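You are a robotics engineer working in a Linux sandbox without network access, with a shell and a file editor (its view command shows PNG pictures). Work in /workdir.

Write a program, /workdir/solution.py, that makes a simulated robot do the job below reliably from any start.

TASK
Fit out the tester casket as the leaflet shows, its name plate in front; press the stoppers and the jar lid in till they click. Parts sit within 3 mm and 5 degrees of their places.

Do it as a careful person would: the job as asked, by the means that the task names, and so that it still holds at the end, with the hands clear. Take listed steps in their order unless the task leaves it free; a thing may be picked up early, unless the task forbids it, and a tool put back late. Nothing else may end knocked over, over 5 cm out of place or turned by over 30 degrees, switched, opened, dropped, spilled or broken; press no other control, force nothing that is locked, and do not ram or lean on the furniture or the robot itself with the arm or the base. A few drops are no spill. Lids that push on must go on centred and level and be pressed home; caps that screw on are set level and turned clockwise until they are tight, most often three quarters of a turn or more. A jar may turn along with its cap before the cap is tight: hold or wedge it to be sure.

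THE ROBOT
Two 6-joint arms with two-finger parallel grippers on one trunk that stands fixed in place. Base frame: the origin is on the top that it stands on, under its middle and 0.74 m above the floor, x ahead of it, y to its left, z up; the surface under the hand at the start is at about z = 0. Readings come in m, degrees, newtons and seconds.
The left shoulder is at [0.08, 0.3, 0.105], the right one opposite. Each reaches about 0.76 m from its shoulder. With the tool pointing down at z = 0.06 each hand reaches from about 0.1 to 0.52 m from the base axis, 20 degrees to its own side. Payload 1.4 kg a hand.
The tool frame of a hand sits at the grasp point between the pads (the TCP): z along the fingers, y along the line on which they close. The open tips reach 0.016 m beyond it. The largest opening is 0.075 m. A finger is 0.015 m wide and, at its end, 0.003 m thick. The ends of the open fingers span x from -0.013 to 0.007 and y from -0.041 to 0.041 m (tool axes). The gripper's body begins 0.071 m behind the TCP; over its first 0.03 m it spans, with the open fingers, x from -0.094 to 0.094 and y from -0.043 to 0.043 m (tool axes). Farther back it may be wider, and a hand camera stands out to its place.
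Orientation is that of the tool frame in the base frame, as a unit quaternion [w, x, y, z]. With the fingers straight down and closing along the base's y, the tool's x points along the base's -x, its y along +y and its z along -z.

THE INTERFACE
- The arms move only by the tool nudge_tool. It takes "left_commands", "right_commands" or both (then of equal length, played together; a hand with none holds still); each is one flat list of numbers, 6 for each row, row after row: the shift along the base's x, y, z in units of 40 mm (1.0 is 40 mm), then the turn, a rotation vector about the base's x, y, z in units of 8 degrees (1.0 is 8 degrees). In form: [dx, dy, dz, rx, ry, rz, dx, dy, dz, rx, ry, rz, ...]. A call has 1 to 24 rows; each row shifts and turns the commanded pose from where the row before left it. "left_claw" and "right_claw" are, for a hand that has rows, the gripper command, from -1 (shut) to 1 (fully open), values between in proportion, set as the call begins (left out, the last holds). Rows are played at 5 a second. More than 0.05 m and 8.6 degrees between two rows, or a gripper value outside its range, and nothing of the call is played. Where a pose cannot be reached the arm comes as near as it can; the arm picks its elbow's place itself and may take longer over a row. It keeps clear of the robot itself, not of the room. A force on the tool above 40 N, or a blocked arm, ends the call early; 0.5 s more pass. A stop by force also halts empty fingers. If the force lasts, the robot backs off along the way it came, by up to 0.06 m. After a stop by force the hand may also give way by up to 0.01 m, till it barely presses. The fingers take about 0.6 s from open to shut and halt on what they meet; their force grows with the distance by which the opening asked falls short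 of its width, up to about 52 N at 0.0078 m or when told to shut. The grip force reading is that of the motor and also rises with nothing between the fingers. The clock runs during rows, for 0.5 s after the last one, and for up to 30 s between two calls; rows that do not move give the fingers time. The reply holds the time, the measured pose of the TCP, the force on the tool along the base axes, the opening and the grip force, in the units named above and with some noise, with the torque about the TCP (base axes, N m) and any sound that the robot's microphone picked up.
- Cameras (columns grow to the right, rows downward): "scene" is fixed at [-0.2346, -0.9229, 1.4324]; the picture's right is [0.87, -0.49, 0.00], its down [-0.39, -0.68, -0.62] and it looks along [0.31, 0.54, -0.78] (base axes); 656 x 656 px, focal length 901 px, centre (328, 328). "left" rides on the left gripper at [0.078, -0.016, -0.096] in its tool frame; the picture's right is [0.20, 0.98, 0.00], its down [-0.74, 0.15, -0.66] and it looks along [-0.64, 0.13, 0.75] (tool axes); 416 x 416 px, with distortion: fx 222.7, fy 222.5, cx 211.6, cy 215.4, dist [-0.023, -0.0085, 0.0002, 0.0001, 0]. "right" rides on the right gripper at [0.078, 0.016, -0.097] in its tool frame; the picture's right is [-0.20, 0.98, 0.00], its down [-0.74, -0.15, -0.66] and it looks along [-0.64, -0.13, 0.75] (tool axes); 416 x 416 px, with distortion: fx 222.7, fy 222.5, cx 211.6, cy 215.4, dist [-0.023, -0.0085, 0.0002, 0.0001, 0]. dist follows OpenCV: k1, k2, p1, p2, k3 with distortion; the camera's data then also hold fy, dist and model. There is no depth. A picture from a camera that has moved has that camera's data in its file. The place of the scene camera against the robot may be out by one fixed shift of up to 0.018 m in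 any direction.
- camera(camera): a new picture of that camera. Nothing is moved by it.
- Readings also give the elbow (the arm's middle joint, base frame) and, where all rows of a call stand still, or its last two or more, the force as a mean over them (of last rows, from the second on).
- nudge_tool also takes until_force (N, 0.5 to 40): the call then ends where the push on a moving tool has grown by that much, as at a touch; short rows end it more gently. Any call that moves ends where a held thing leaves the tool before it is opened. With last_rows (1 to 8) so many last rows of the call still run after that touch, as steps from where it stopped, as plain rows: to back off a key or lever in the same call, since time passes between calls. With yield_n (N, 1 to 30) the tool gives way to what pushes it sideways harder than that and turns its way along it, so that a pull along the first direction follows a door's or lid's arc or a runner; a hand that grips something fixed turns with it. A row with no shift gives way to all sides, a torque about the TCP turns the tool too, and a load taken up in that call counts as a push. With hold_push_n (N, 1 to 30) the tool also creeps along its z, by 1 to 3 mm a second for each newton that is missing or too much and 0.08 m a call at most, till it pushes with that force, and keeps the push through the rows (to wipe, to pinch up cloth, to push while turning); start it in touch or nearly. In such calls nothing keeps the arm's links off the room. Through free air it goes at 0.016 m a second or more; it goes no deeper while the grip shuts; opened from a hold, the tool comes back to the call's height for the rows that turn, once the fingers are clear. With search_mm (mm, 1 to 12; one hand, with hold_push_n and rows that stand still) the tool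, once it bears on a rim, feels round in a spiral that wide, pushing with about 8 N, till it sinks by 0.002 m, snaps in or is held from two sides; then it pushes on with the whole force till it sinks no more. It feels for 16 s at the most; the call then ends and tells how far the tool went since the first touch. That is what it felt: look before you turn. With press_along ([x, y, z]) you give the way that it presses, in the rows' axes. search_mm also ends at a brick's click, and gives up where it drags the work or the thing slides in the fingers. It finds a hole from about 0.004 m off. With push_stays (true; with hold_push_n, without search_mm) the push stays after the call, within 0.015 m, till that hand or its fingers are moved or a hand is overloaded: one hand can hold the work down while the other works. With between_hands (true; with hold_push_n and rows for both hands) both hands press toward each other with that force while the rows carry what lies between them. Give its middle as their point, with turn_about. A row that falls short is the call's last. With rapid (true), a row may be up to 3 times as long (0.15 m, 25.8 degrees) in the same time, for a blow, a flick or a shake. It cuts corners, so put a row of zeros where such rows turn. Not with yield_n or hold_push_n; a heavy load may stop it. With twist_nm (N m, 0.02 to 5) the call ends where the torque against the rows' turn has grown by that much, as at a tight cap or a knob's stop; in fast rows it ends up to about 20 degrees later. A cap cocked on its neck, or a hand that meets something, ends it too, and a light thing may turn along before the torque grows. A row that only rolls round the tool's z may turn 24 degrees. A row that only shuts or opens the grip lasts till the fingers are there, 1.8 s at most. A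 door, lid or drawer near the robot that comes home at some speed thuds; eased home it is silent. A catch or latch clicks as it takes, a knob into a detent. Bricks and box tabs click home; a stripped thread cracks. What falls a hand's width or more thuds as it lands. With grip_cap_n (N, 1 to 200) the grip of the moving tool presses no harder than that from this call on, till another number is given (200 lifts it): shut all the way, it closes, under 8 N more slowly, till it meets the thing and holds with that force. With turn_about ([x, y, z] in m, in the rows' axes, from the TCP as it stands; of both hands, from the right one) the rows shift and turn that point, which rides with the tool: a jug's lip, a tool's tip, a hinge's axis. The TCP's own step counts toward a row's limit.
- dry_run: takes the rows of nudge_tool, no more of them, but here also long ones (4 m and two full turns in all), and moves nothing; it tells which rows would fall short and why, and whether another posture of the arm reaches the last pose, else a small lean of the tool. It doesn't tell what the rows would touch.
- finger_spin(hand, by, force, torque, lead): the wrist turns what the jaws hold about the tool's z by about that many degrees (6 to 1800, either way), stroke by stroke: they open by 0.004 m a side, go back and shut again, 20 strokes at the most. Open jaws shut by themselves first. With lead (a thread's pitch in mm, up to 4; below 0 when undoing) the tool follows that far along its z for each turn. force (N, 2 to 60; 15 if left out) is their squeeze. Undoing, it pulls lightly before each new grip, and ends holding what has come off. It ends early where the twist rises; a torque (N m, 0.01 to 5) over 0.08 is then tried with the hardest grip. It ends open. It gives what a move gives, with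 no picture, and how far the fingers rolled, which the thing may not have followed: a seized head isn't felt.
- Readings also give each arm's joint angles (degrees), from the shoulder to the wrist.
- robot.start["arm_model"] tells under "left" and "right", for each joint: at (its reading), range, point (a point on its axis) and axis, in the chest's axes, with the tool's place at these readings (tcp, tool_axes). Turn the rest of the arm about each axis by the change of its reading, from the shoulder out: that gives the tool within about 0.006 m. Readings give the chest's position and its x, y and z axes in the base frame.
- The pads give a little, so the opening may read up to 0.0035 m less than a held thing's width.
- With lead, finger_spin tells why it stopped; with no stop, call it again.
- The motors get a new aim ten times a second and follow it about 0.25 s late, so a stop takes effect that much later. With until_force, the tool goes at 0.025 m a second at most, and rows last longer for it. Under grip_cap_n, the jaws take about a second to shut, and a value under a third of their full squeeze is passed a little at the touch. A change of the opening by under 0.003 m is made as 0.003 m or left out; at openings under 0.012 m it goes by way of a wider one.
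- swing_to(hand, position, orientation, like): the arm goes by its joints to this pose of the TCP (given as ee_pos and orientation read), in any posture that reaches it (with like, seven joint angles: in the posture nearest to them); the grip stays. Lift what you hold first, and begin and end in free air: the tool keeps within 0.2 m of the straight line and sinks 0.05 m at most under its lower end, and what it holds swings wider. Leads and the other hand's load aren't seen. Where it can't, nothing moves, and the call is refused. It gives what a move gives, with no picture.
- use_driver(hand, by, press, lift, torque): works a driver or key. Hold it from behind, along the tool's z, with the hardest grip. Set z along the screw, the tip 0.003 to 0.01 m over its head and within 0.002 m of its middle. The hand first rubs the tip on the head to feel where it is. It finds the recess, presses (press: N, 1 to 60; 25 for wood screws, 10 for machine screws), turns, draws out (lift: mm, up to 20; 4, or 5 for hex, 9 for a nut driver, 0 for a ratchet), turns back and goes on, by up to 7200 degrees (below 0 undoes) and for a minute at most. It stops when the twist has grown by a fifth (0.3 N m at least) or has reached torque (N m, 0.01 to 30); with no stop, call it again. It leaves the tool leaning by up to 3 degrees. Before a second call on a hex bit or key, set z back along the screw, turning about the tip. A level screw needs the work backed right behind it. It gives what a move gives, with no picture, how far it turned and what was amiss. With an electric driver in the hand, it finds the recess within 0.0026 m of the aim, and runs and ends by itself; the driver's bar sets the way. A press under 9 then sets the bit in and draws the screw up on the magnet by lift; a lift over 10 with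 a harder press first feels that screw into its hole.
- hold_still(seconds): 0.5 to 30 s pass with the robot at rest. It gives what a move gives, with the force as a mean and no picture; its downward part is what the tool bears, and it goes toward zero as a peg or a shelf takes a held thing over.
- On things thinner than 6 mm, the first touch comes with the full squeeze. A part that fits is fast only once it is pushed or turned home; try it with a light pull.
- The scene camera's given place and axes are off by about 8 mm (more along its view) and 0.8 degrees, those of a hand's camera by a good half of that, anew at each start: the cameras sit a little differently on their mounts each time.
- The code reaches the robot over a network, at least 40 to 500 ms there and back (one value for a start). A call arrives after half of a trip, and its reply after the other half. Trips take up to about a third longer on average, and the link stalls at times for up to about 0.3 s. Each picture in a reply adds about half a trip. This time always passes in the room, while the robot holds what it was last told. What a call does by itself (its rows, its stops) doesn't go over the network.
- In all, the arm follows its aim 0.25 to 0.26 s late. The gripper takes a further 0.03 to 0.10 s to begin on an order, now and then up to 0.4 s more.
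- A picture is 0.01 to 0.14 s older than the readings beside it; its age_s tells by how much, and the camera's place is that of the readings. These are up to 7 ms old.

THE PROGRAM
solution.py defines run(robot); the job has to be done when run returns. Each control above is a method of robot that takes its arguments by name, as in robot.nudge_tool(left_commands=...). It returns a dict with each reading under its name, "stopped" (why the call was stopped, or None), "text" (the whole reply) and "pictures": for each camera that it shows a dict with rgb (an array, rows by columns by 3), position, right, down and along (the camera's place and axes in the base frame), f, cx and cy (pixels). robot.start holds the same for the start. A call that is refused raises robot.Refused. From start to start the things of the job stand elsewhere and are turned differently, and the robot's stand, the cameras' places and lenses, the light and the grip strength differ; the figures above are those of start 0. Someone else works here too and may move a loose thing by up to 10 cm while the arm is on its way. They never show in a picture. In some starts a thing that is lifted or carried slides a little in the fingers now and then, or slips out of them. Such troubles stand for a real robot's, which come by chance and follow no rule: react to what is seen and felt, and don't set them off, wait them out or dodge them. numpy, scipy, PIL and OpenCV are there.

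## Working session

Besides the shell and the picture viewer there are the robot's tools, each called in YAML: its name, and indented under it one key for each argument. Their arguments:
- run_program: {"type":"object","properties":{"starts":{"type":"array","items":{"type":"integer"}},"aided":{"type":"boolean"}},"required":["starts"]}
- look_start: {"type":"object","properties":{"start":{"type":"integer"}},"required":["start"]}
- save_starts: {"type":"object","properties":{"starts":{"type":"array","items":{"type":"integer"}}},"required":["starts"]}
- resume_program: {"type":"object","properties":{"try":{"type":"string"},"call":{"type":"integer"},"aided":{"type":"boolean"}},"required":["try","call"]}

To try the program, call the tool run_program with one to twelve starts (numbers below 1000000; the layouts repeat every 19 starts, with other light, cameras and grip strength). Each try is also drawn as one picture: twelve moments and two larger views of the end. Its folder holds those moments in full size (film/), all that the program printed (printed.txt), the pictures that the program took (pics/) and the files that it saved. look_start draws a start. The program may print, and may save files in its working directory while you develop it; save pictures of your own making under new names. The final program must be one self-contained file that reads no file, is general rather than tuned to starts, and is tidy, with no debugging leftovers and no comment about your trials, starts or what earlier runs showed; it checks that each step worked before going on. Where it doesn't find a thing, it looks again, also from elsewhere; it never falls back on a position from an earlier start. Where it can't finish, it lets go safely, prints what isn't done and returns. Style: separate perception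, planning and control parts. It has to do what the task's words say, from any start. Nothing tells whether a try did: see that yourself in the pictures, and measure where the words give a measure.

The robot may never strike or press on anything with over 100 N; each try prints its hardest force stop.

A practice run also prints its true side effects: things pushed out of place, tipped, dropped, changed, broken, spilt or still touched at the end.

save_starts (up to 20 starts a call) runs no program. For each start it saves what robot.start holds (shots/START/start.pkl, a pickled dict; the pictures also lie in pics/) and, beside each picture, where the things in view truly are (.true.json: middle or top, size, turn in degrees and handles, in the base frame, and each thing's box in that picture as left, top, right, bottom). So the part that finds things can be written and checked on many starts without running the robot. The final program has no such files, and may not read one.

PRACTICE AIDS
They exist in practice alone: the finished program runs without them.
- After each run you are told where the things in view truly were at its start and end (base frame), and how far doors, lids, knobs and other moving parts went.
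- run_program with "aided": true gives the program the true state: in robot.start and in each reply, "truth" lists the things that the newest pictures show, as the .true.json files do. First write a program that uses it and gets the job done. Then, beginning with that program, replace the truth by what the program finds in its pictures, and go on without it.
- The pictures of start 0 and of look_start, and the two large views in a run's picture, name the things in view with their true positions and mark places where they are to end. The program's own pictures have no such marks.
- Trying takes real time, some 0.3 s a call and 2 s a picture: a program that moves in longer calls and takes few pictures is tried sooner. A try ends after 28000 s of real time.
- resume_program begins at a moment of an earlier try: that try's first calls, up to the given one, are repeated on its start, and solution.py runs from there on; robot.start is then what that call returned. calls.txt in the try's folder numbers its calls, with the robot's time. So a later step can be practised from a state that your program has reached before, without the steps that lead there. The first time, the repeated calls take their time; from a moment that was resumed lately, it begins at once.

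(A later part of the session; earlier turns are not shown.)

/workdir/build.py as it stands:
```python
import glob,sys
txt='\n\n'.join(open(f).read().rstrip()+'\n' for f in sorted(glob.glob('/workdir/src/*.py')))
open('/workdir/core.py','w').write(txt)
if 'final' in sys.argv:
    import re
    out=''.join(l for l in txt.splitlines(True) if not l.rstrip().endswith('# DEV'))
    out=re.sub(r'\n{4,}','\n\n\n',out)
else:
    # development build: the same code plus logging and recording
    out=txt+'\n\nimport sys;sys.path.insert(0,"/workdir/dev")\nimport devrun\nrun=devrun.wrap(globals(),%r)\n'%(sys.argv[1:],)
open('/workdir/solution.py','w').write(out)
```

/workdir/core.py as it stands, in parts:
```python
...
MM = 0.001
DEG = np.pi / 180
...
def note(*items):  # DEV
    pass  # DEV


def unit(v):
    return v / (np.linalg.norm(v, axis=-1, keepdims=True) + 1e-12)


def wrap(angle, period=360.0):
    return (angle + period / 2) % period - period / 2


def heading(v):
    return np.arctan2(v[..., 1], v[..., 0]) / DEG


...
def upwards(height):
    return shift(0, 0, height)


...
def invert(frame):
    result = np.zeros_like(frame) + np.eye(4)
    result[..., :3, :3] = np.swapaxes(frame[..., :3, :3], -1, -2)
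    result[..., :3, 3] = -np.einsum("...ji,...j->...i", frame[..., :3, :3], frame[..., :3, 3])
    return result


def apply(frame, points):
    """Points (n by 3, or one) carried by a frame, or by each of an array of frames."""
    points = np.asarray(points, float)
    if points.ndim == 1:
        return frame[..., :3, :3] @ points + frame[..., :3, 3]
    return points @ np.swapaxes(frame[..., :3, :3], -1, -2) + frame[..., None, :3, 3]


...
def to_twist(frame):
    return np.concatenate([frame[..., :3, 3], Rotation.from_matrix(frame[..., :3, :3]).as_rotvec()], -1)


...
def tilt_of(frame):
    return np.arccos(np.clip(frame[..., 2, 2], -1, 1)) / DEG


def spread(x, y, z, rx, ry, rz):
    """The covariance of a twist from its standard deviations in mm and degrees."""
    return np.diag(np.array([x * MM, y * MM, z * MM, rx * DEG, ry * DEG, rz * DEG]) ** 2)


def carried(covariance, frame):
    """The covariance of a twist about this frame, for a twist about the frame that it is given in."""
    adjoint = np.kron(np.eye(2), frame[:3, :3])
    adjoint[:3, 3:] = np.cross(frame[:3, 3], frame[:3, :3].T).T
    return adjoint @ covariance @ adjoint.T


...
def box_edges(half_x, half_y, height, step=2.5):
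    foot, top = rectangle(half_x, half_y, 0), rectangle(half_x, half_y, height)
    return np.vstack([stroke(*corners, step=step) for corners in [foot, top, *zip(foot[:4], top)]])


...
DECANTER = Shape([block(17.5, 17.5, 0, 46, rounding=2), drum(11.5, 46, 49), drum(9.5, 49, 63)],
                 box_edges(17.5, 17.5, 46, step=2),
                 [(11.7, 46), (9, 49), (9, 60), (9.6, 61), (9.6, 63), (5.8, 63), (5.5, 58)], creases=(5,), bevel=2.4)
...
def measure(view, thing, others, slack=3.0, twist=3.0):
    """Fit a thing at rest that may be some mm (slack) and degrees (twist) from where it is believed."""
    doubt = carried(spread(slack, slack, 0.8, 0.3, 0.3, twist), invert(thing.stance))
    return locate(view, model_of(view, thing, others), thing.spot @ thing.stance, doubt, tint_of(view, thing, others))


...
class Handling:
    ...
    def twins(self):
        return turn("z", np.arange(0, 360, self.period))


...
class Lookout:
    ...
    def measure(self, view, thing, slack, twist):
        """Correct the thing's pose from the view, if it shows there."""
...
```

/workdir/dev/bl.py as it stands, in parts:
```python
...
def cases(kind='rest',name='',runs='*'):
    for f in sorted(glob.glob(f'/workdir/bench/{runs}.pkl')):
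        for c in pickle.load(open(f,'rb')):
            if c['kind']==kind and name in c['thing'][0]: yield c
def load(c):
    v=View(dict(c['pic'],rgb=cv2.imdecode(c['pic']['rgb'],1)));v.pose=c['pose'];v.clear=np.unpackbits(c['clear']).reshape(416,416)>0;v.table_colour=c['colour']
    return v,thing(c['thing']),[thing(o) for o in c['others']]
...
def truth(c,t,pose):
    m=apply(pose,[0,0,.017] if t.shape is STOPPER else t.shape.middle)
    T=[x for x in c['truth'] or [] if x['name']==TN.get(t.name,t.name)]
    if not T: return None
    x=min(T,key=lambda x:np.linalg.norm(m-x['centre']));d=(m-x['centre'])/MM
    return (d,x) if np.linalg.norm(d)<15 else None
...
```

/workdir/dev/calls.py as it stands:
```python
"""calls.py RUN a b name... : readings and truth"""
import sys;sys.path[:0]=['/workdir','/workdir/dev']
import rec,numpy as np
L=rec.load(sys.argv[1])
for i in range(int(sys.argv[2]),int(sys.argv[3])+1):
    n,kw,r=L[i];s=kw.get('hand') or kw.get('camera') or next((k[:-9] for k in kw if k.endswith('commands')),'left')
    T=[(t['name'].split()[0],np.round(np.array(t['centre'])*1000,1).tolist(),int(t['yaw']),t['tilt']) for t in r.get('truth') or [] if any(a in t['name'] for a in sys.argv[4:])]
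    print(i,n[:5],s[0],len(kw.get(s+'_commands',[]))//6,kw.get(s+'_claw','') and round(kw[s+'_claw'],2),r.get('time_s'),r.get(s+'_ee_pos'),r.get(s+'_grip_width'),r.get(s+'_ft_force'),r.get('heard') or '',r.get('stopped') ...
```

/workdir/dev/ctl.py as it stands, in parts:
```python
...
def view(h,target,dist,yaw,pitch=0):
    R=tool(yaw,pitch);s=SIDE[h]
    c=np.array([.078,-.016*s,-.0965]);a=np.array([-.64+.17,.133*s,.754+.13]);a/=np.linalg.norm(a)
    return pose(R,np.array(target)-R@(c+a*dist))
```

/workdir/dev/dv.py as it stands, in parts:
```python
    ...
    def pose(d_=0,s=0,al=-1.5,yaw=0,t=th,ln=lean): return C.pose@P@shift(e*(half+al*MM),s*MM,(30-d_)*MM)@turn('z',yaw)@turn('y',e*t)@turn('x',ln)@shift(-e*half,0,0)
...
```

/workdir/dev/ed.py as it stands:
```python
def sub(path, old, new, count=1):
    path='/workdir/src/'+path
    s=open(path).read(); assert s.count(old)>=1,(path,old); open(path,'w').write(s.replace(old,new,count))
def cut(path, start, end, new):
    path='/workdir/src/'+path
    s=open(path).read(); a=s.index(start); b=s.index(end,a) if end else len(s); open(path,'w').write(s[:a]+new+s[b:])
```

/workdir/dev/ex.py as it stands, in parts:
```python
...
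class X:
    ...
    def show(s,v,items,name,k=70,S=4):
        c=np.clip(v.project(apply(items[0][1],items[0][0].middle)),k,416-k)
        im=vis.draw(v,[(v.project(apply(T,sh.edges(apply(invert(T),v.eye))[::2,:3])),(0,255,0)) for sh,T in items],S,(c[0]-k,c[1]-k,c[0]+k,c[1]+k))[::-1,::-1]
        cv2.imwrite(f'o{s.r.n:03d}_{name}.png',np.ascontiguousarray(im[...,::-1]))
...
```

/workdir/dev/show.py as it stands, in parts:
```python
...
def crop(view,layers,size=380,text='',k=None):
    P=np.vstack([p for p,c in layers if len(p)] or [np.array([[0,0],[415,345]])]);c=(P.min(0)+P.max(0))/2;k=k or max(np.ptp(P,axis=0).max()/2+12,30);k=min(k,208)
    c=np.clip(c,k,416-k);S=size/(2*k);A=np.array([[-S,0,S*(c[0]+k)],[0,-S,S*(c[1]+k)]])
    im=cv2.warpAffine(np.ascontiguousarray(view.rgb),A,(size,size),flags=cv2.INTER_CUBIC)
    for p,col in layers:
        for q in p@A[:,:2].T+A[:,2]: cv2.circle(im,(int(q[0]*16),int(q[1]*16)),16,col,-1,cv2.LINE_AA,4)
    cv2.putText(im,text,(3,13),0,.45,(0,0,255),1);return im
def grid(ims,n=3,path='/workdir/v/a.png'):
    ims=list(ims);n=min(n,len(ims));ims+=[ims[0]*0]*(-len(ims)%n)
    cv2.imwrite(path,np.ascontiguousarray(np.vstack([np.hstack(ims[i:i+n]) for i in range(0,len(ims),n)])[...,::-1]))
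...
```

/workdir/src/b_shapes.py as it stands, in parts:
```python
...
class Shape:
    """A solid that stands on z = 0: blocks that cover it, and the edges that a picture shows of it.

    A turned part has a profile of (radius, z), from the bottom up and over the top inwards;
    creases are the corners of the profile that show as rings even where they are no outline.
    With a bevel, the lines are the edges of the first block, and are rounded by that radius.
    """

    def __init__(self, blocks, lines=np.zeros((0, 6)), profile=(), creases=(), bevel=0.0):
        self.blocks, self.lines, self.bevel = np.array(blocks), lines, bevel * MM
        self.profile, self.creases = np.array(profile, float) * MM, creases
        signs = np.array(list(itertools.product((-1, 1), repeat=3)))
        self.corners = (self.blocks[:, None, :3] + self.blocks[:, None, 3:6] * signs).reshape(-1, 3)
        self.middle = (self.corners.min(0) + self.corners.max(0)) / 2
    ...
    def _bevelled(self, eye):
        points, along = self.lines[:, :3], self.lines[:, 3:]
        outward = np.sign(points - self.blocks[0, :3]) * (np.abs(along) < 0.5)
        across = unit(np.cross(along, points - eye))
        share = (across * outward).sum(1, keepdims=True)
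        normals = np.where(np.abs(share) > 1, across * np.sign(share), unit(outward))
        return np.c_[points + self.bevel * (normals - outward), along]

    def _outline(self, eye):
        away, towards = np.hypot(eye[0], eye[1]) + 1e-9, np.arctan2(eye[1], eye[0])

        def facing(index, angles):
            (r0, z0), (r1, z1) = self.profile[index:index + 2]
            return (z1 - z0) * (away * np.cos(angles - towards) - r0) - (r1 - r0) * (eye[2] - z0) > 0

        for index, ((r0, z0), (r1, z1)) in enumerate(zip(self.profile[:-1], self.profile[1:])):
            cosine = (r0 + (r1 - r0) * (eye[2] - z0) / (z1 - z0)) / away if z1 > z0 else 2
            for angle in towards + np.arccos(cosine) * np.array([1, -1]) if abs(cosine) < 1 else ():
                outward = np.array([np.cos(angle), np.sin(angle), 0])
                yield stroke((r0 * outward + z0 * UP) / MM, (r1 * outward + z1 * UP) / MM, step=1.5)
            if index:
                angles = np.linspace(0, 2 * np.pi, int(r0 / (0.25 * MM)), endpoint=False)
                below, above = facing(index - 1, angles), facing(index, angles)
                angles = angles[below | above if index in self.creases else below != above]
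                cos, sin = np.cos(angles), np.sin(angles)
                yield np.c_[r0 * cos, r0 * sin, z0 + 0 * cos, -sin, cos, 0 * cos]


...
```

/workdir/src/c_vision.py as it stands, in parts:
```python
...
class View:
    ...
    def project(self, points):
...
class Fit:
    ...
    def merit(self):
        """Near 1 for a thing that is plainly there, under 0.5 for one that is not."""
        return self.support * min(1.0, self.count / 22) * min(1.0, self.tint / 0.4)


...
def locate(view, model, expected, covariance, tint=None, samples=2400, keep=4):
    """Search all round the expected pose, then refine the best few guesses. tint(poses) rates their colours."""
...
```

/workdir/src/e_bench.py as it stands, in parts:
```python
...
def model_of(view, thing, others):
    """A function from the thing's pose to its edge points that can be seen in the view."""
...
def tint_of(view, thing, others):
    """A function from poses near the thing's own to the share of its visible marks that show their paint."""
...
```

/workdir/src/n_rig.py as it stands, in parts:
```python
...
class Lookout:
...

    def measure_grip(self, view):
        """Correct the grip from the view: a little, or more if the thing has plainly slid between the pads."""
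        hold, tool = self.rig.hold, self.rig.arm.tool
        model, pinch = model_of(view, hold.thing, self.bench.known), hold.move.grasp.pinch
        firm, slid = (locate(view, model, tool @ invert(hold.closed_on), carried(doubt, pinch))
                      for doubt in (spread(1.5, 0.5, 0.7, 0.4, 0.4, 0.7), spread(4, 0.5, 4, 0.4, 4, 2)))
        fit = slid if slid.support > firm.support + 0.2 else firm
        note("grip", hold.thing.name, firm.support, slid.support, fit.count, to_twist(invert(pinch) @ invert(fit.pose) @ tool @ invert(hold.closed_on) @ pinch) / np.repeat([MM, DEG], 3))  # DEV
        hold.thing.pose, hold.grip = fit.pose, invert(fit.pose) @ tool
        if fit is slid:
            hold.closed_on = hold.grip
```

View /workdir/v/a.png

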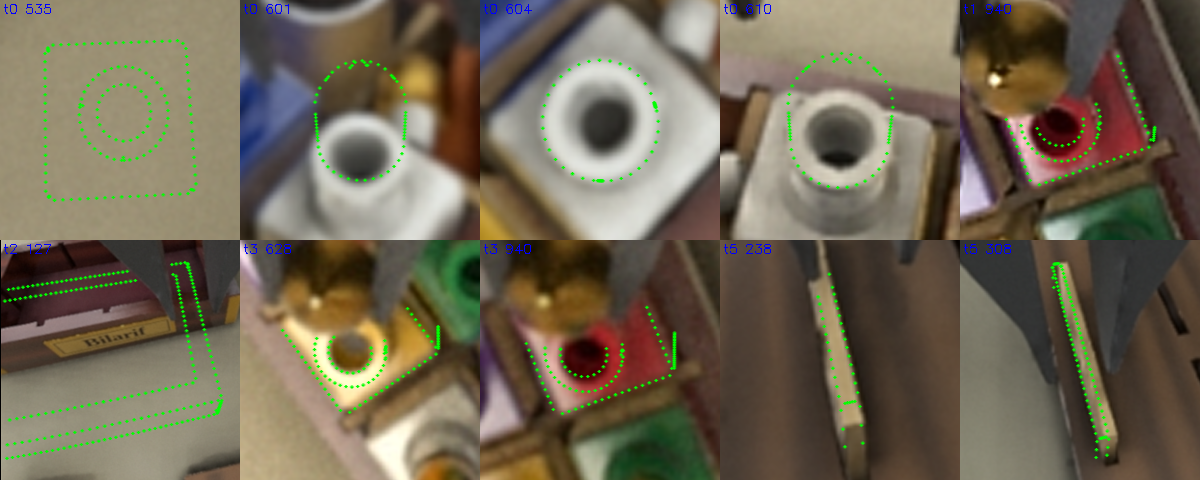

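```bash
cd /workdir; awk '$1>=195 && $1<=250' runs/020_start5/log.txt | grep -v slot | cut -c1-150; python3 dev/calls.py 020_start5 233 245 short | cut -c1-260 | awk 'NR%2'; cat > /tmp/a.py <<'E'
import sys;sys.path[:0]=['/workdir/dev']
from bl import *
for c in cases('rest','divider'):
    if c['thing'][3] or (c['run']=='020_start5' and c['n']>310): continue
    v,t,o=load(c);f=measure(v,t,o,c['slack'],c['twist']);T=truth(c,t,f.pose);T0=truth(c,t,t.pose)
    if T and (f.support<.75 or np.abs(T[0]).max()>1.7): print(c['run'],c['n'],c['slack'],'%.2f %.2f %d'%(f.support,f.tint,f.count),T0[0]@t.pose[:3,:3],T[0]@t.pose[:3,:3],T[1]['tilt'])
E
python3 /tmp/a.py
```

```text
196 measure casket 0.88 263 [0.150 -0.024 -0.268] [0.112 -0.023 -0.032] |T [0.208 -0.005 0.021] -90 0
196 measure long divider 0.99 130 [-0.372 -0.476 -0.023] [0.086 0.055 0.057] |T [0.208 -0.005 0.025] -90 0
196 in long divider [1.1 0.4 -0.6] |T [0.208 -0.005 0.025] -90 0
196 STEP short divider (t 394 cpu 35)
196 plan short divider right 1.50 True tilt 0.00 [0.453 -0.171] [0.208 -0.004]
200 measure short divider 0.82 88 [1.4 -2.6 0.7] [-0.029 -0.003 0.078]
204 measure short divider 0.95 86 [-0.570 -0.304 -0.411] [0.056 -0.010 -0.144]
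211 took short divider [0.1 0.2 0.9 -0.0 -0.1 -0.1] 3.00
216 grip short divider 0.85 0.85 26 [0.1 0.2 0.2 0.2 -0.0 0.4]
216 measure casket 0.77 342 [-1.4 0.6 0.0] [-0.099 0.106 0.219] |T [0.208 -0.005 0.021] -90 0
230 measure casket 0.72 325 [0.8 -0.9 0.1] [-0.162 -0.004 -0.260] |T [0.208 -0.005 0.021] -90 0
230 measure short divider 0.95 64 [-0.031 -0.153 0.017] [0.009 -0.158 0.020]
230 in short divider [1.1 -0.4 -0.3]
230 STEP short divider (t 450 cpu 36)
230 plan short divider right 1.34 True tilt 15.00 [0.456 -0.068] [0.208 0.038]
233 measure short divider 0.73 86 [5.8 4.8 -0.1] [0.003 -0.007 -0.282]
238 measure short divider 0.57 61 [-0.015 -0.703 -0.133] [-0.012 0.061 0.108]
243 took short divider [-0.3 -0.4 -0.3 0.1 0.1 -0.0] 3.00
248 grip short divider 0.84 0.87 31 [-4.1 0.3 -0.1 0.3 0.0 0.4]
248 measure casket 0.90 357 [0.633 0.126 -0.054] [0.039 0.117 0.029] |T [0.208 -0.005 0.021] -90 0
233 camer r 0  None None None None   ('short', [457.0, -70.0, 22.0], -92, 0) ('short', [208.0, -5.0, 25.0], -1, 0) ('short', [407.0, -120.0, 22.0], -92, 0)
235 nudge r 24  462.1 [0.4592, -0.0944, 0.0709] 0.0175 [-5.9, -3.5, -0.4]   ('short', [457.0, -70.0, 22.0], -92, 0) ('short', [208.0, -5.0, 25.0], -1, 0) ('short', [407.0, -120.0, 22.0], -92, 0)
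237 swing r 0  464.2 [0.4638, -0.0911, 0.0697] 0.0175 [-8.8, -4.0, -2.8]   ('short', [457.0, -70.0, 22.0], -92, 0) ('short', [208.0, -5.0, 25.0], -1, 0) ('short', [407.0, -120.0, 22.0], -92, 0)
239 nudge r 4  465.8 [0.4612, -0.0936, 0.0569] 0.0175 [5.9, 2.6, 1.3]   ('short', [457.0, -70.0, 22.0], -92, 0) ('short', [208.0, -5.0, 25.0], -1, 0) ('short', [407.0, -120.0, 22.0], -92, 0)
241 nudge r 3  468.9 [0.4622, -0.0931, 0.0427] 0.0175 [-6.3, -2.9, -1.8]   ('short', [457.0, -70.0, 22.0], -92, 0) ('short', [208.0, -5.0, 25.0], -1, 0) ('short', [407.0, -120.0, 22.0], -92, 0)
243 nudge r 2 -1.0 471.3 [0.4606, -0.0914, 0.0407] 0.003 [-0.2, -0.6, 1.4]   ('short', [461.0, -69.0, 22.0], -92, 0) ('short', [208.0, -5.0, 25.0], -1, 0) ('short', [411.0, -119.0, 22.0], -93, 0)
245 nudge r 24  478.8 [0.2261, 0.0135, 0.1018] 0.003 [3.2, 2.7, 1.2]   ('short', [237.0, 25.0, 79.0], -166, 5) ('short', [208.0, -5.0, 25.0], -1, 0) ('short', [411.0, -119.0, 22.0], -93, 0)
020_start0 192 5 0.63 0.83 172 [0.2  4.02 0.  ] [ 0.58  1.49 -0.5 ] 0
020_start0 226 5 0.58 0.97 90 [1.41 1.2  0.  ] [-0.2   1.4   0.47] 0
020_start0 261 5 0.64 0.97 88 [1.01 0.17 0.  ] [-0.08  1.77  0.55] 0
020_start0 297 5 0.64 0.97 88 [-1.79  2.4   0.  ] [0.4  1.55 0.14] 0
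020_start1 123 5 0.74 0.90 172 [ 1.37 -0.51  0.  ] [ 0.77 -0.39  0.16] 0
020_start2 293 5 0.64 0.97 88 [-2.09 -6.28  0.  ] [0.76 0.5  0.07] 0
020_start3 145 5 0.62 0.97 170 [ 2.04 -0.14  0.  ] [ 0.5   0.44 -0.22] 0
020_start3 179 5 0.74 0.97 90 [ 2.14 -0.12  0.  ] [ 1.74  0.59 -0.17] 0
020_start3 211 5 0.67 0.97 88 [2.38 1.   0.  ] [1.31 0.98 0.65] 0
020_start4 192 5 1.00 0.97 90 [2.71 1.28 0.  ] [1.82 0.6  0.47] 0
020_start4 252 5 0.98 0.97 90 [2.68 0.97 0.  ] [1.76 0.72 0.75] 0
020_start5 238 1.3 0.56 0.68 39 [-7.29  4.56 -0.1 ] [-6.88  0.62 -0.21] 0
020_start5 303 5 0.73 0.97 88 [ 2.34 -6.41  0.  ] [-0.73 -1.59  0.35] 1
020_start5 308 1.3 0.57 0.97 88 [ 1.82 -7.34 -0.19] [ 0.09 -3.84  0.66] 1
```

```bash
cd /workdir; cat > /tmp/e.py <<'E'
import sys;sys.path.insert(0,'/workdir/dev')
from ed import *
sub('c_vision.py','self.tint / 0.4','self.tint / 0.35')
s=open('/workdir/src/e_bench.py').read()
open('/workdir/src/e_bench.py','w').write(s+'''

def measure_held(view, thing, others, pinch, downs):
    """Fit a thing between the pads; gives the fit, and whether the thing has plainly slid.

    It may have slid along any of the downs (in its own frame), but only a slide across the line of sight shows.
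    """
    firm = carried(spread(1.3, 0.5, 0.7, 0.4, 0.4, 0.7), pinch) + spread(0, 0, 0, 0, 0, 3 * (thing.shape is DECANTER))
    sight = unit(apply(invert(thing.pose), view.eye) - thing.shape.middle)
    slide = max((4 * MM * (1 - (down @ sight) ** 2) * np.r_[down, 0, 0, 0] for down in downs), key=np.linalg.norm)
    loose = firm + np.outer(slide, slide) + carried(spread(0, 0, 0, 0, 4, 0), pinch)
    model, tint = model_of(view, thing, others), tint_of(view, thing, others)
    fits = [locate(view, model, thing.pose, doubt, tint) for doubt in (firm, loose)]
    note("fits", *[fit.support for fit in fits], *[fit.surprise for fit in fits])  # DEV
    slid = fits[1].support > fits[0].support + 0.15
    return fits[int(slid)], slid
''')
cut('n_rig.py','    def measure_grip(',None,'''    def measure_grip(self, view):
        """Correct the grip from the view."""
        hold, tool = self.rig.hold, self.rig.arm.tool
        thing, pinch = hold.thing, hold.move.grasp.pinch
        thing.pose = tool @ invert(hold.closed_on)
        downs = [-pose[2, :3] for pose in (thing.pose, hold.thing_was @ hold.move.twins[0])]
        fit, slid = measure_held(view, thing, self.bench.known, pinch, downs)
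        note("grip", thing.name, fit.support, slid, fit.count, to_twist(invert(pinch) @ invert(fit.pose) @ thing.pose @ pinch) / np.repeat([MM, DEG], 3))  # DEV
        thing.pose, hold.grip = fit.pose, invert(fit.pose) @ tool
        if slid:
            hold.closed_on = hold.grip
''')
E
python3 /tmp/e.py; python3 build.py
cat > dev/hb.py <<'E'
"""held benchmark: true error without and with a made-up slide"""
import sys;sys.path[:0]=['/workdir/dev']
from bl import *
import collections
D=collections.defaultdict(list);N=[];core.note=lambda *a:N.append(a[1:])
for c in cases('held',*sys.argv[1:]):
    v,t,o=load(c);P=c['tool']@invert(c['closed_on']);row=[]
    for s in(0,3,6):
        t.pose=upwards(s*MM)@P
        f,sl=measure_held(v,t,o,c['pinch'],[-P[2,:3],-c['was'][2,:3]])
        if s==0: f0=f;T=truth(c,t,f.pose);dy=wrap(heading(f.pose[:3,0])-T[1]['yaw'],90) if T and t.shape is DECANTER else np.nan;row+=[np.linalg.norm(T[0][:2]) if T else np.nan,abs(dy)]
        d=(f.pose-f0.pose)[:3,3]/MM;row+=[sl,N[-1][1]-N[-1][0],N[-1][2]-N[-1][3],np.linalg.norm(d[:2]),abs(d[2])]
    D[t.name.split()[-1],int(180-tilt_of(c['tool']))>33].append(row)
for k,x in D.items():
    x=np.array(x,float);print(k,len(x),'err',np.nanpercentile(x[:,0],[50,90]),'yaw',np.nanpercentile(x[:,1],[50,90,100]))
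    for i in range(3): y=x[:,2+5*i:7+5*i];print('   slide',3*i,'adopted %.2f'%y[:,0].mean(),'dsup',np.percentile(y[:,1],[10,50,90,100]),'dsurp',np.percentile(y[:,2],[10,50,90,100]),'lat',np.percentile(y[:,3],[50,90]),'z',np.percentile(y[:,4],[50,90]))
E
python3 -W ignore dev/hb.py
```

```text
('decanter', False) 33 err [1.56 2.97] yaw [0.73 2.49 4.38]
   slide 0 adopted 0.06 dsup [-0.03  0.01  0.09  0.28] dsurp [-0.16  0.14  0.61  1.15] lat [0. 0.] z [0. 0.]
   slide 3 adopted 0.06 dsup [-0.01  0.06  0.13  0.18] dsurp [-0.25  0.34  0.82  1.36] lat [0.99 1.96] z [2.26 3.34]
   slide 6 adopted 0.18 dsup [0.03 0.1  0.18 0.27] dsurp [-2.01 -0.57  0.49  1.4 ] lat [1.76 3.16] z [5.21 6.36]
('stopper', False) 25 err [1.4  1.75] yaw [nan nan nan]
   slide 0 adopted 0.20 dsup [0.   0.04 0.22 0.32] dsurp [-0.86  0.01  0.33  0.67] lat [0. 0.] z [0. 0.]
   slide 3 adopted 0.48 dsup [-0.01  0.14  0.28  0.31] dsurp [-1.33 -0.04  0.54  0.83] lat [1.13 1.37] z [1.61 2.34]
   slide 6 adopted 0.80 dsup [0.1  0.26 0.37 0.42] dsurp [-1.69 -0.43  0.4   1.17] lat [1.99 3.12] z [2.13 5.18]
('casket', False) 6 err [1.44 2.29] yaw [nan nan nan]
   slide 0 adopted 0.00 dsup [-0.01 -0.    0.01  0.01] dsurp [0.05 0.22 0.55 0.76] lat [0. 0.] z [0. 0.]
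   slide 3 adopted 0.00 dsup [0.   0.01 0.04 0.05] dsurp [1.37 2.05 2.36 2.38] lat [0.46 0.65] z [0.46 0.7 ]
   slide 6 adopted 1.00 dsup [0.34 0.39 0.48 0.54] dsurp [-1.54 -0.35  0.68  1.25] lat [0.12 0.26] z [0.11 0.2 ]
('divider', False) 23 err [1.03 1.59] yaw [nan nan nan]
   slide 0 adopted 0.00 dsup [-0.03  0.    0.02  0.08] dsurp [-0.03  0.06  0.14  0.85] lat [0. 0.] z [0. 0.]
   slide 3 adopted 0.04 dsup [-0.04  0.03  0.11  0.16] dsurp [-1.23  0.19  0.49  0.92] lat [1.29 1.74] z [2.66 3.48]
   slide 6 adopted 0.09 dsup [-0.04  0.    0.13  0.3 ] dsurp [-1.36  0.11  0.85  1.19] lat [1.67 2.9 ] z [5.34 6.14]
('funnel', False) 5 err [1.06 1.99] yaw [nan nan nan]
   slide 0 adopted 0.00 dsup [0.01 0.05 0.08 0.08] dsurp [-0.67 -0.44  0.16  0.47] lat [0. 0.] z [0. 0.]
   slide 3 adopted 0.00 dsup [-0.01  0.    0.01  0.02] dsurp [-0.25 -0.01  0.25  0.26] lat [0.78 0.95] z [2.15 2.62]
   slide 6 adopted 0.00 dsup [-0.01  0.03  0.07  0.1 ] dsurp [0.11 0.6  0.69 0.7 ] lat [1.64 1.96] z [4.29 5.06]
('jar', False) 5 err [1.3  1.99] yaw [nan nan nan]
   slide 0 adopted 0.00 dsup [-0.03  0.01  0.05  0.07] dsurp [-0.63  0.3   0.43  0.49] lat [0. 0.] z [0. 0.]
   slide 3 adopted 0.00 dsup [0.   0.06 0.1  0.13] dsurp [-0.85  0.37  0.86  0.92] lat [0.47 0.85] z [0.97 2.17]
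   slide 6 adopted 0.40 dsup [0.02 0.08 0.2  0.2 ] dsurp [-0.32  0.46  1.69  2.21] lat [1.37 1.74] z [3.92 4.52]
('stopper', True) 22 err [1.2 1.9] yaw [nan nan nan]
   slide 0 adopted 0.18 dsup [-0.08  0.    0.18  0.27] dsurp [-0.73 -0.12  0.5   0.87] lat [0. 0.] z [0. 0.]
   slide 3 adopted 0.09 dsup [-0.02  0.06  0.12  0.22] dsurp [-0.47  0.13  0.54  0.74] lat [0.41 0.98] z [2.53 3.03]
   slide 6 adopted 0.27 dsup [-0.03  0.11  0.24  0.35] dsurp [-0.93  0.13  0.9   1.2 ] lat [0.8  1.38] z [5.32 6.  ]
('lid', False) 2 err [nan nan] yaw [nan nan nan]
   slide 0 adopted 0.00 dsup [-0.03 -0.02 -0.    0.  ] dsurp [-0.19 -0.11 -0.02  0.  ] lat [0. 0.] z [0. 0.]
   slide 3 adopted 0.00 dsup [0.02 0.04 0.07 0.07] dsurp [0.28 0.39 0.49 0.52] lat [1.18 1.84] z [1.55 1.95]
   slide 6 adopted 0.50 dsup [0.14 0.19 0.24 0.26] dsurp [-1.17 -0.38  0.4   0.6 ] lat [1.88 2.87] z [2.58 3.63]
```

```bash
cd /workdir; cat > /tmp/a.py <<'E'
import sys;sys.path[:0]=['/workdir/dev']
from bl import *
import os;os.remove('/workdir/v/a.png')
R=[];ims=[]
for c in cases('held','decanter'):
    v,t,o=load(c);t.pose=P=c['tool']@invert(c['closed_on']);T=truth(c,t,P)
    if not T: continue
    row=[T[1]['tilt'],wrap(heading(P[:3,0])-T[1]['yaw'],90),*(T[0]@P[:3,:3])]
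    for sw in(.1,1.5,3):
        f=locate(v,model_of(v,t,o),P,carried(spread(1.3,.5,.7,.4,.4,.7),c['pinch'])+spread(0,0,0,0,0,sw),tint_of(v,t,o))
        row+=[wrap(heading(f.pose[:3,0])-T[1]['yaw'],90)]
    row+=[*(truth(c,t,f.pose)[0]@P[:3,:3])];R.append(row)
    if abs(row[7])>2: ims.append(show.crop(v,[(v.project(apply(f.pose,model_of(v,t,o)(f.pose)[:,:3])),(0,255,0))],300,f"{c['run'][-2:]} {c['n']} {row[7]:.1f}"))
R=np.array(R);print(R[np.abs(R[:,[1,7]]).max(1)>1.5].round(1));print('rms',np.sqrt((R**2).mean(0)));show.grid(ims,4)
E
python3 /tmp/a.py
```

```text
[[ 1.  -5.1 -1.4  0.9 -1.3 -4.9 -4.2  1.5 -0.7  1.3 -1.6]
 [ 0.   2.4 -0.5  1.3  0.1  2.6  2.5  2.5  0.7  0.6  0.1]
 [ 1.   0.5 -2.6 -1.7 -0.1  0.1 -0.4 -1.6 -1.  -1.4  0.2]
 [ 1.  -1.2 -0.2  0.5 -1.5 -1.4 -1.6 -1.9  0.2  1.2 -1.6]
 [ 1.  -3.   1.1 -0.6 -1.9 -2.3 -1.1 -0.6  1.6  1.3 -2.2]
 [ 0.   3.1  1.3  0.9 -1.8  3.7  4.   0.3  1.1  0.6 -2.9]
 [ 1.  -2.1  0.9  1.  -0.8 -2.4 -2.5 -2.6  1.7  0.5 -0.7]
 [ 1.  -1.8 -2.1  1.8 -0.7 -1.8 -1.8 -1.8 -2.   2.9 -1. ]
 [ 0.  -3.1  1.5  0.1 -0.5 -3.3 -4.  -4.4  1.5 -0.  -0.3]
 [ 3.   2.   1.9  0.7  1.3  1.3  1.1  1.1  0.7  0.3 -0.8]
 [ 0.   1.   0.6 -1.6  0.9  0.2 -1.1 -1.7  0.7 -1.7  0.9]
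 [ 1.  -1.4 -1.1  1.4 -1.4 -2.  -2.4 -2.5 -0.3  3.  -0.4]
 [ 0.  -2.  -0.9 -0.3  0.6 -1.7 -1.5 -1.4 -1.   0.1  1.4]
 [ 1.  -1.8 -1.8  1.9 -0.  -1.9 -2.2 -2.3 -1.2  2.3 -0.3]
 [ 1.   1.8  1.6 -0.2  1.5  1.5  2.4  3.9  1.5 -0.1  1.8]]
rms [1.07 1.73 1.53 1.19 0.88 1.65 1.75 1.58 1.33 1.44 1.06]
```

View /workdir/v/a.png

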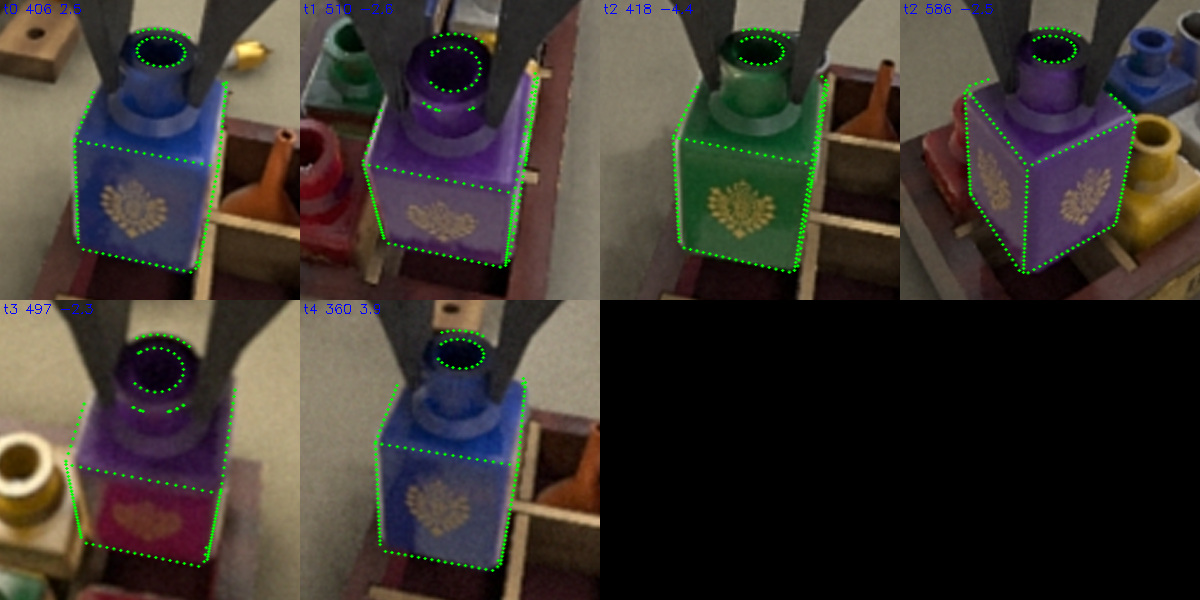

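```bash
cd /workdir; cat > /tmp/a.py <<'E'
import sys;sys.path[:0]=['/workdir/dev']
from bl import *
import collections
D=collections.defaultdict(list)
for c in cases('rest','decanter'):
    if c['thing'][3]: continue
    v,t,o=load(c);T=truth(c,t,t.pose)
    if not T: continue
    row=[wrap(heading(t.pose[:3,0])-T[1]['yaw'],90)]
    for tw in(.5,1.5,5):
        f=measure(v,t,o,c['slack'],tw);row+=[wrap(heading(f.pose[:3,0])-T[1]['yaw'],90)]
    D[c['slack']].append(row)
for k,x in D.items(): x=np.array(x);print(k,len(x),np.sqrt((x**2).mean(0)),np.abs(x).max(0))
E
python3 /tmp/a.py
```

```text
5 35 [2.77 2.71 2.15 2.38] [8.64 8.57 5.95 5.45]
1.3 35 [1.91 1.79 1.26 1.62] [5.49 5.27 3.06 5.21]
```

```bash
cd /workdir; cat > /tmp/a.py <<'E'
import sys;sys.path[:0]=['/workdir/dev']
from bl import *
import os;os.remove('/workdir/v/a.png');ims=[]
for c in cases('rest','decanter'):
    if c['thing'][3] or c['slack']<3: continue
    v,t,o=load(c);T=truth(c,t,t.pose)
    if not T: continue
    f=measure(v,t,o,c['slack'],5);e=wrap(heading(f.pose[:3,0])-T[1]['yaw'],90)
    if abs(e)>2.8: ims.append(show.crop(v,[(v.project(apply(f.pose,model_of(v,t,o)(f.pose)[::2,:3])),(0,255,0))],300,f"{c['run'][-2:]} {c['n']} {e:.1f} {f.support:.2f}"))
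show.grid(ims[:8],4)
E
python3 /tmp/a.py
```

```text
(no output)
```

View /workdir/v/a.png

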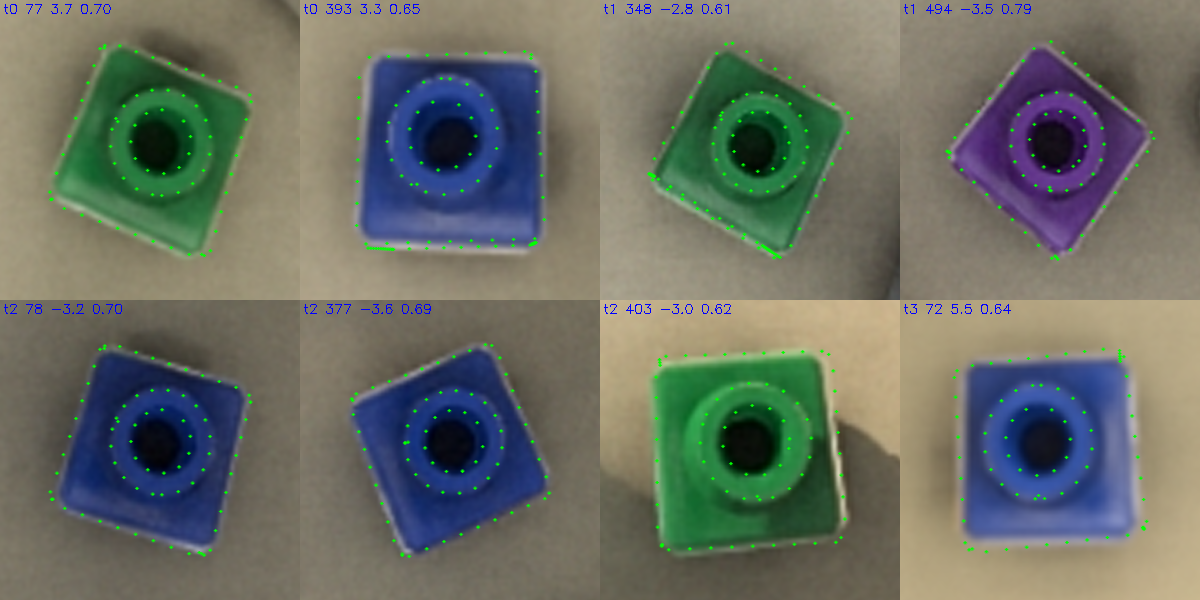

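```bash
cd /workdir; cat > /tmp/a.py <<'E'
import sys;sys.path[:0]=['/workdir/dev']
from bl import *
import collections
P=[(17.5,46,2.4),(17,46,2.4),(16.5,46,2.4),(16.8,45.3,1.5),(16.2,45.5,.01),(15.7,45.5,.01),(17,45.5,3.5)][int(sys.argv[1])::2]
D=collections.defaultdict(list)
for kind in('rest','held'):
  for c in cases(kind,'decanter'):
    v,t,o=load(c)
    if kind=='held': t.pose=c['tool']@invert(c['closed_on'])
    T=truth(c,t,t.pose)
    if not T: continue
    for p in P:
        DECANTER.lines=box_edges(p[0],p[0],p[1],step=2);DECANTER.bevel=p[2]*MM
        if kind=='held': f=locate(v,model_of(v,t,o),t.pose,carried(spread(1.3,.5,.7,.4,.4,.7),c['pinch'])+spread(0,0,0,0,0,3),tint_of(v,t,o),samples=1200)
        else: f=measure(v,t,o,c['slack'],max(3,c['twist']))
        d=(truth(c,t,f.pose) or T)[0]
        D[p,kind if kind=='held' else 'fitted' if c['thing'][3] else 'steep' if c['slack']>3 else 'hover'].append((wrap(heading(f.pose[:3,0])-T[1]['yaw'],90),np.linalg.norm(d[:2]),d[2],f.support))
for p in P: print(p,*['%s %s'%(k[1],np.sqrt((np.array(x)**2).mean(0))) for k,x in sorted(D.items()) if k[0]==p])
E
export OMP_NUM_THREADS=1; python3 /tmp/a.py 0 & python3 /tmp/a.py 1; wait
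```

```text
(17, 46, 2.4) fitted [1.36 1.34 0.41 0.77] held [1.01 1.82 0.77 0.76] hover [1.27 1.34 0.58 0.76] steep [2.23 1.38 0.59 0.77]
(16.8, 45.3, 1.5) fitted [1.89 1.3  0.34 0.79] held [0.77 1.75 0.79 0.82] hover [1.31 1.37 0.5  0.79] steep [1.91 1.41 0.7  0.79]
(15.7, 45.5, 0.01) fitted [2.2  1.48 0.47 0.71] held [2.   2.2  0.82 0.67] hover [0.86 1.35 0.42 0.69] steep [2.79 1.36 0.65 0.72]
(17.5, 46, 2.4) fitted [1.99 1.42 0.44 0.75] held [1.53 2.   1.01 0.72] hover [1.25 1.36 0.74 0.71] steep [2.38 1.43 0.64 0.74]
(16.5, 46, 2.4) fitted [2.39 1.41 0.47 0.76] held [2.22 2.16 0.88 0.7 ] hover [2.08 1.48 0.48 0.7 ] steep [3.38 1.37 0.42 0.8 ]
(16.2, 45.5, 0.01) fitted [1.47 1.39 0.39 0.75] held [1.45 1.92 0.69 0.71] hover [1.08 1.31 0.52 0.71] steep [2.55 1.39 0.53 0.78]
(17, 45.5, 3.5) fitted [2.25 1.3  0.37 0.79] held [1.24 1.81 0.78 0.82] hover [1.17 1.44 0.52 0.8 ] steep [2.07 1.44 0.44 0.8 ]
```

```bash
cd /workdir; sed -i 's/^P=.*/P=[(16.8,44.5,1.5),(17,45,2),(17,44.5,2.6),(16.6,45,1),(17.2,44.5,1.5),(16.9,44,1.5),(17.3,45,3),(17,45,1)][int(sys.argv[1])::2]/' /tmp/a.py; export OMP_NUM_THREADS=1; python3 /tmp/a.py 0 & python3 /tmp/a.py 1; wait
```

```text
(17, 45, 2) fitted [1.8  1.32 0.37 0.8 ] held [0.86 1.82 0.84 0.82] hover [1.09 1.35 0.55 0.8 ] steep [2.28 1.38 0.59 0.76]
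(16.6, 45, 1) fitted [1.66 1.36 0.37 0.76] held [0.65 1.71 0.9  0.79] hover [1.01 1.19 0.46 0.77] steep [3.14 1.38 0.42 0.81]
(16.9, 44, 1.5) fitted [2.09 1.33 0.36 0.8 ] held [0.76 1.73 0.75 0.83] hover [1.31 1.33 0.53 0.8 ] steep [2.17 1.42 0.35 0.8 ]
(17, 45, 1) fitted [1.55 1.45 0.4  0.77] held [1.43 1.91 0.93 0.75] hover [1.81 1.53 0.81 0.75] steep [2.38 1.4  0.52 0.76]
(16.8, 44.5, 1.5) fitted [1.89 1.33 0.37 0.79] held [0.8  1.75 0.8  0.83] hover [1.25 1.35 0.5  0.79] steep [1.65 1.43 0.36 0.81]
(17, 44.5, 2.6) fitted [1.95 1.32 0.4  0.8 ] held [0.82 1.79 0.8  0.82] hover [1.27 1.35 0.47 0.8 ] steep [2.05 1.46 0.45 0.8 ]
(17.2, 44.5, 1.5) fitted [1.44 1.44 0.47 0.78] held [1.61 1.94 0.93 0.75] hover [1.77 1.49 0.84 0.75] steep [2.43 1.42 0.48 0.76]
(17.3, 45, 3) fitted [1.75 1.37 0.44 0.81] held [0.78 1.87 0.87 0.83] hover [1.35 1.25 0.64 0.8 ] steep [2.43 1.4  0.5  0.78]
```

```bash
cd /workdir; sed -i 's/^P=.*/P=[(16.8,44.5,1.5,17,44.5),(16.8,45,1.5,17,45),(16.8,44.5,1.5,17.5,45),(16.7,44,1.5,16.9,44),(16.6,44.7,1.2,16.9,44.7),(17,44.5,2.2,17,44.5)][int(sys.argv[1])::2]/; s/DECANTER.bevel=p\[2\]\*MM/DECANTER.bevel=p[2]*MM;DECANTER.blocks[0]=block(p[3],p[3],0,p[4],rounding=2)/' /tmp/a.py; export OMP_NUM_THREADS=1; python3 /tmp/a.py 0 & python3 /tmp/a.py 1; wait
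```

```text
(16.8, 45, 1.5, 17, 45) fitted [1.81 1.35 0.33 0.77] held [1.47 1.75 0.77 0.75] hover [1.79 1.37 0.55 0.75] steep [1.52 1.48 0.69 0.77]
(16.7, 44, 1.5, 16.9, 44) fitted [1.74 1.39 0.38 0.76] held [1.38 1.76 0.77 0.77] hover [1.75 1.46 0.48 0.75] steep [2.13 1.38 0.54 0.79]
(17, 44.5, 2.2, 17, 44.5) fitted [1.74 1.33 0.26 0.78] held [1.36 1.77 0.74 0.76] hover [1.4  1.37 0.55 0.75] steep [1.76 1.43 0.65 0.76]
(16.8, 44.5, 1.5, 17, 44.5) fitted [1.59 1.32 0.34 0.77] held [1.57 1.76 0.73 0.76] hover [1.81 1.36 0.55 0.75] steep [1.66 1.42 0.66 0.77]
(16.8, 44.5, 1.5, 17.5, 45) fitted [1.81 1.33 0.37 0.79] held [0.8  1.75 0.81 0.83] hover [1.38 1.3  0.49 0.79] steep [1.94 1.43 0.77 0.78]
(16.6, 44.7, 1.2, 16.9, 44.7) fitted [1.61 1.32 0.41 0.77] held [1.11 1.79 0.69 0.76] hover [1.71 1.4  0.56 0.75] steep [1.68 1.41 0.55 0.78]
```

```bash
cd /workdir; cat > /tmp/e.py <<'E'
import sys;sys.path.insert(0,'/workdir/dev')
from ed import *
cut('b_shapes.py','        share = (across * outward)','    def _outline','''        share = (across * outward).sum(1, keepdims=True)
        return np.c_[points + self.bevel * (across * np.sign(share) - outward), along][np.abs(share[:, 0]) > 0.95]

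''')
sub('b_shapes.py','With a bevel, the lines are the edges of the first block, and are rounded by that radius.','With a bevel, the lines are the edges of the first block, rounded by that radius, and show only as outlines.')
E
python3 /tmp/e.py; python3 build.py;  sed -i 's/^P=.*/P=[(16.8,44.5,1.5,17,44.5),(17,45,2,17,45),(16.8,44.5,1.5,17.5,45),(16.7,44,1.5,16.9,44),(16.6,44.7,1.2,16.9,44.7),(17.2,45,2.5,17.2,45)][int(sys.argv[1])::2]/' /tmp/a.py; export OMP_NUM_THREADS=1; python3 /tmp/a.py 0 & python3 /tmp/a.py 1; wait
```

```text
(16.8, 44.5, 1.5, 17, 44.5) fitted [1.94 1.28 0.35 0.78] held [1.31 1.78 0.7  0.82] hover [1.56 1.37 0.6  0.79] steep [1.19 1.44 0.68 0.8 ]
(16.8, 44.5, 1.5, 17.5, 45) fitted [1.59 1.31 0.35 0.8 ] held [0.8  1.78 0.81 0.84] hover [1.42 1.35 0.48 0.8 ] steep [1.65 1.43 0.75 0.8 ]
(16.6, 44.7, 1.2, 16.9, 44.7) fitted [2.15 1.3  0.42 0.78] held [1.25 1.7  0.72 0.82] hover [1.7  1.39 0.58 0.8 ] steep [1.64 1.39 0.55 0.81]
(17, 45, 2, 17, 45) fitted [1.8  1.35 0.31 0.8 ] held [1.42 1.79 0.72 0.81] hover [1.41 1.42 0.73 0.79] steep [1.54 1.43 0.61 0.78]
(16.7, 44, 1.5, 16.9, 44) fitted [2.43 1.33 0.4  0.77] held [1.06 1.72 0.77 0.81] hover [1.43 1.43 0.54 0.79] steep [1.43 1.43 0.54 0.82]
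(17.2, 45, 2.5, 17.2, 45) fitted [1.54 1.4  0.4  0.79] held [1.27 1.79 0.77 0.82] hover [1.4  1.42 0.84 0.79] steep [2.12 1.46 0.57 0.78]
```

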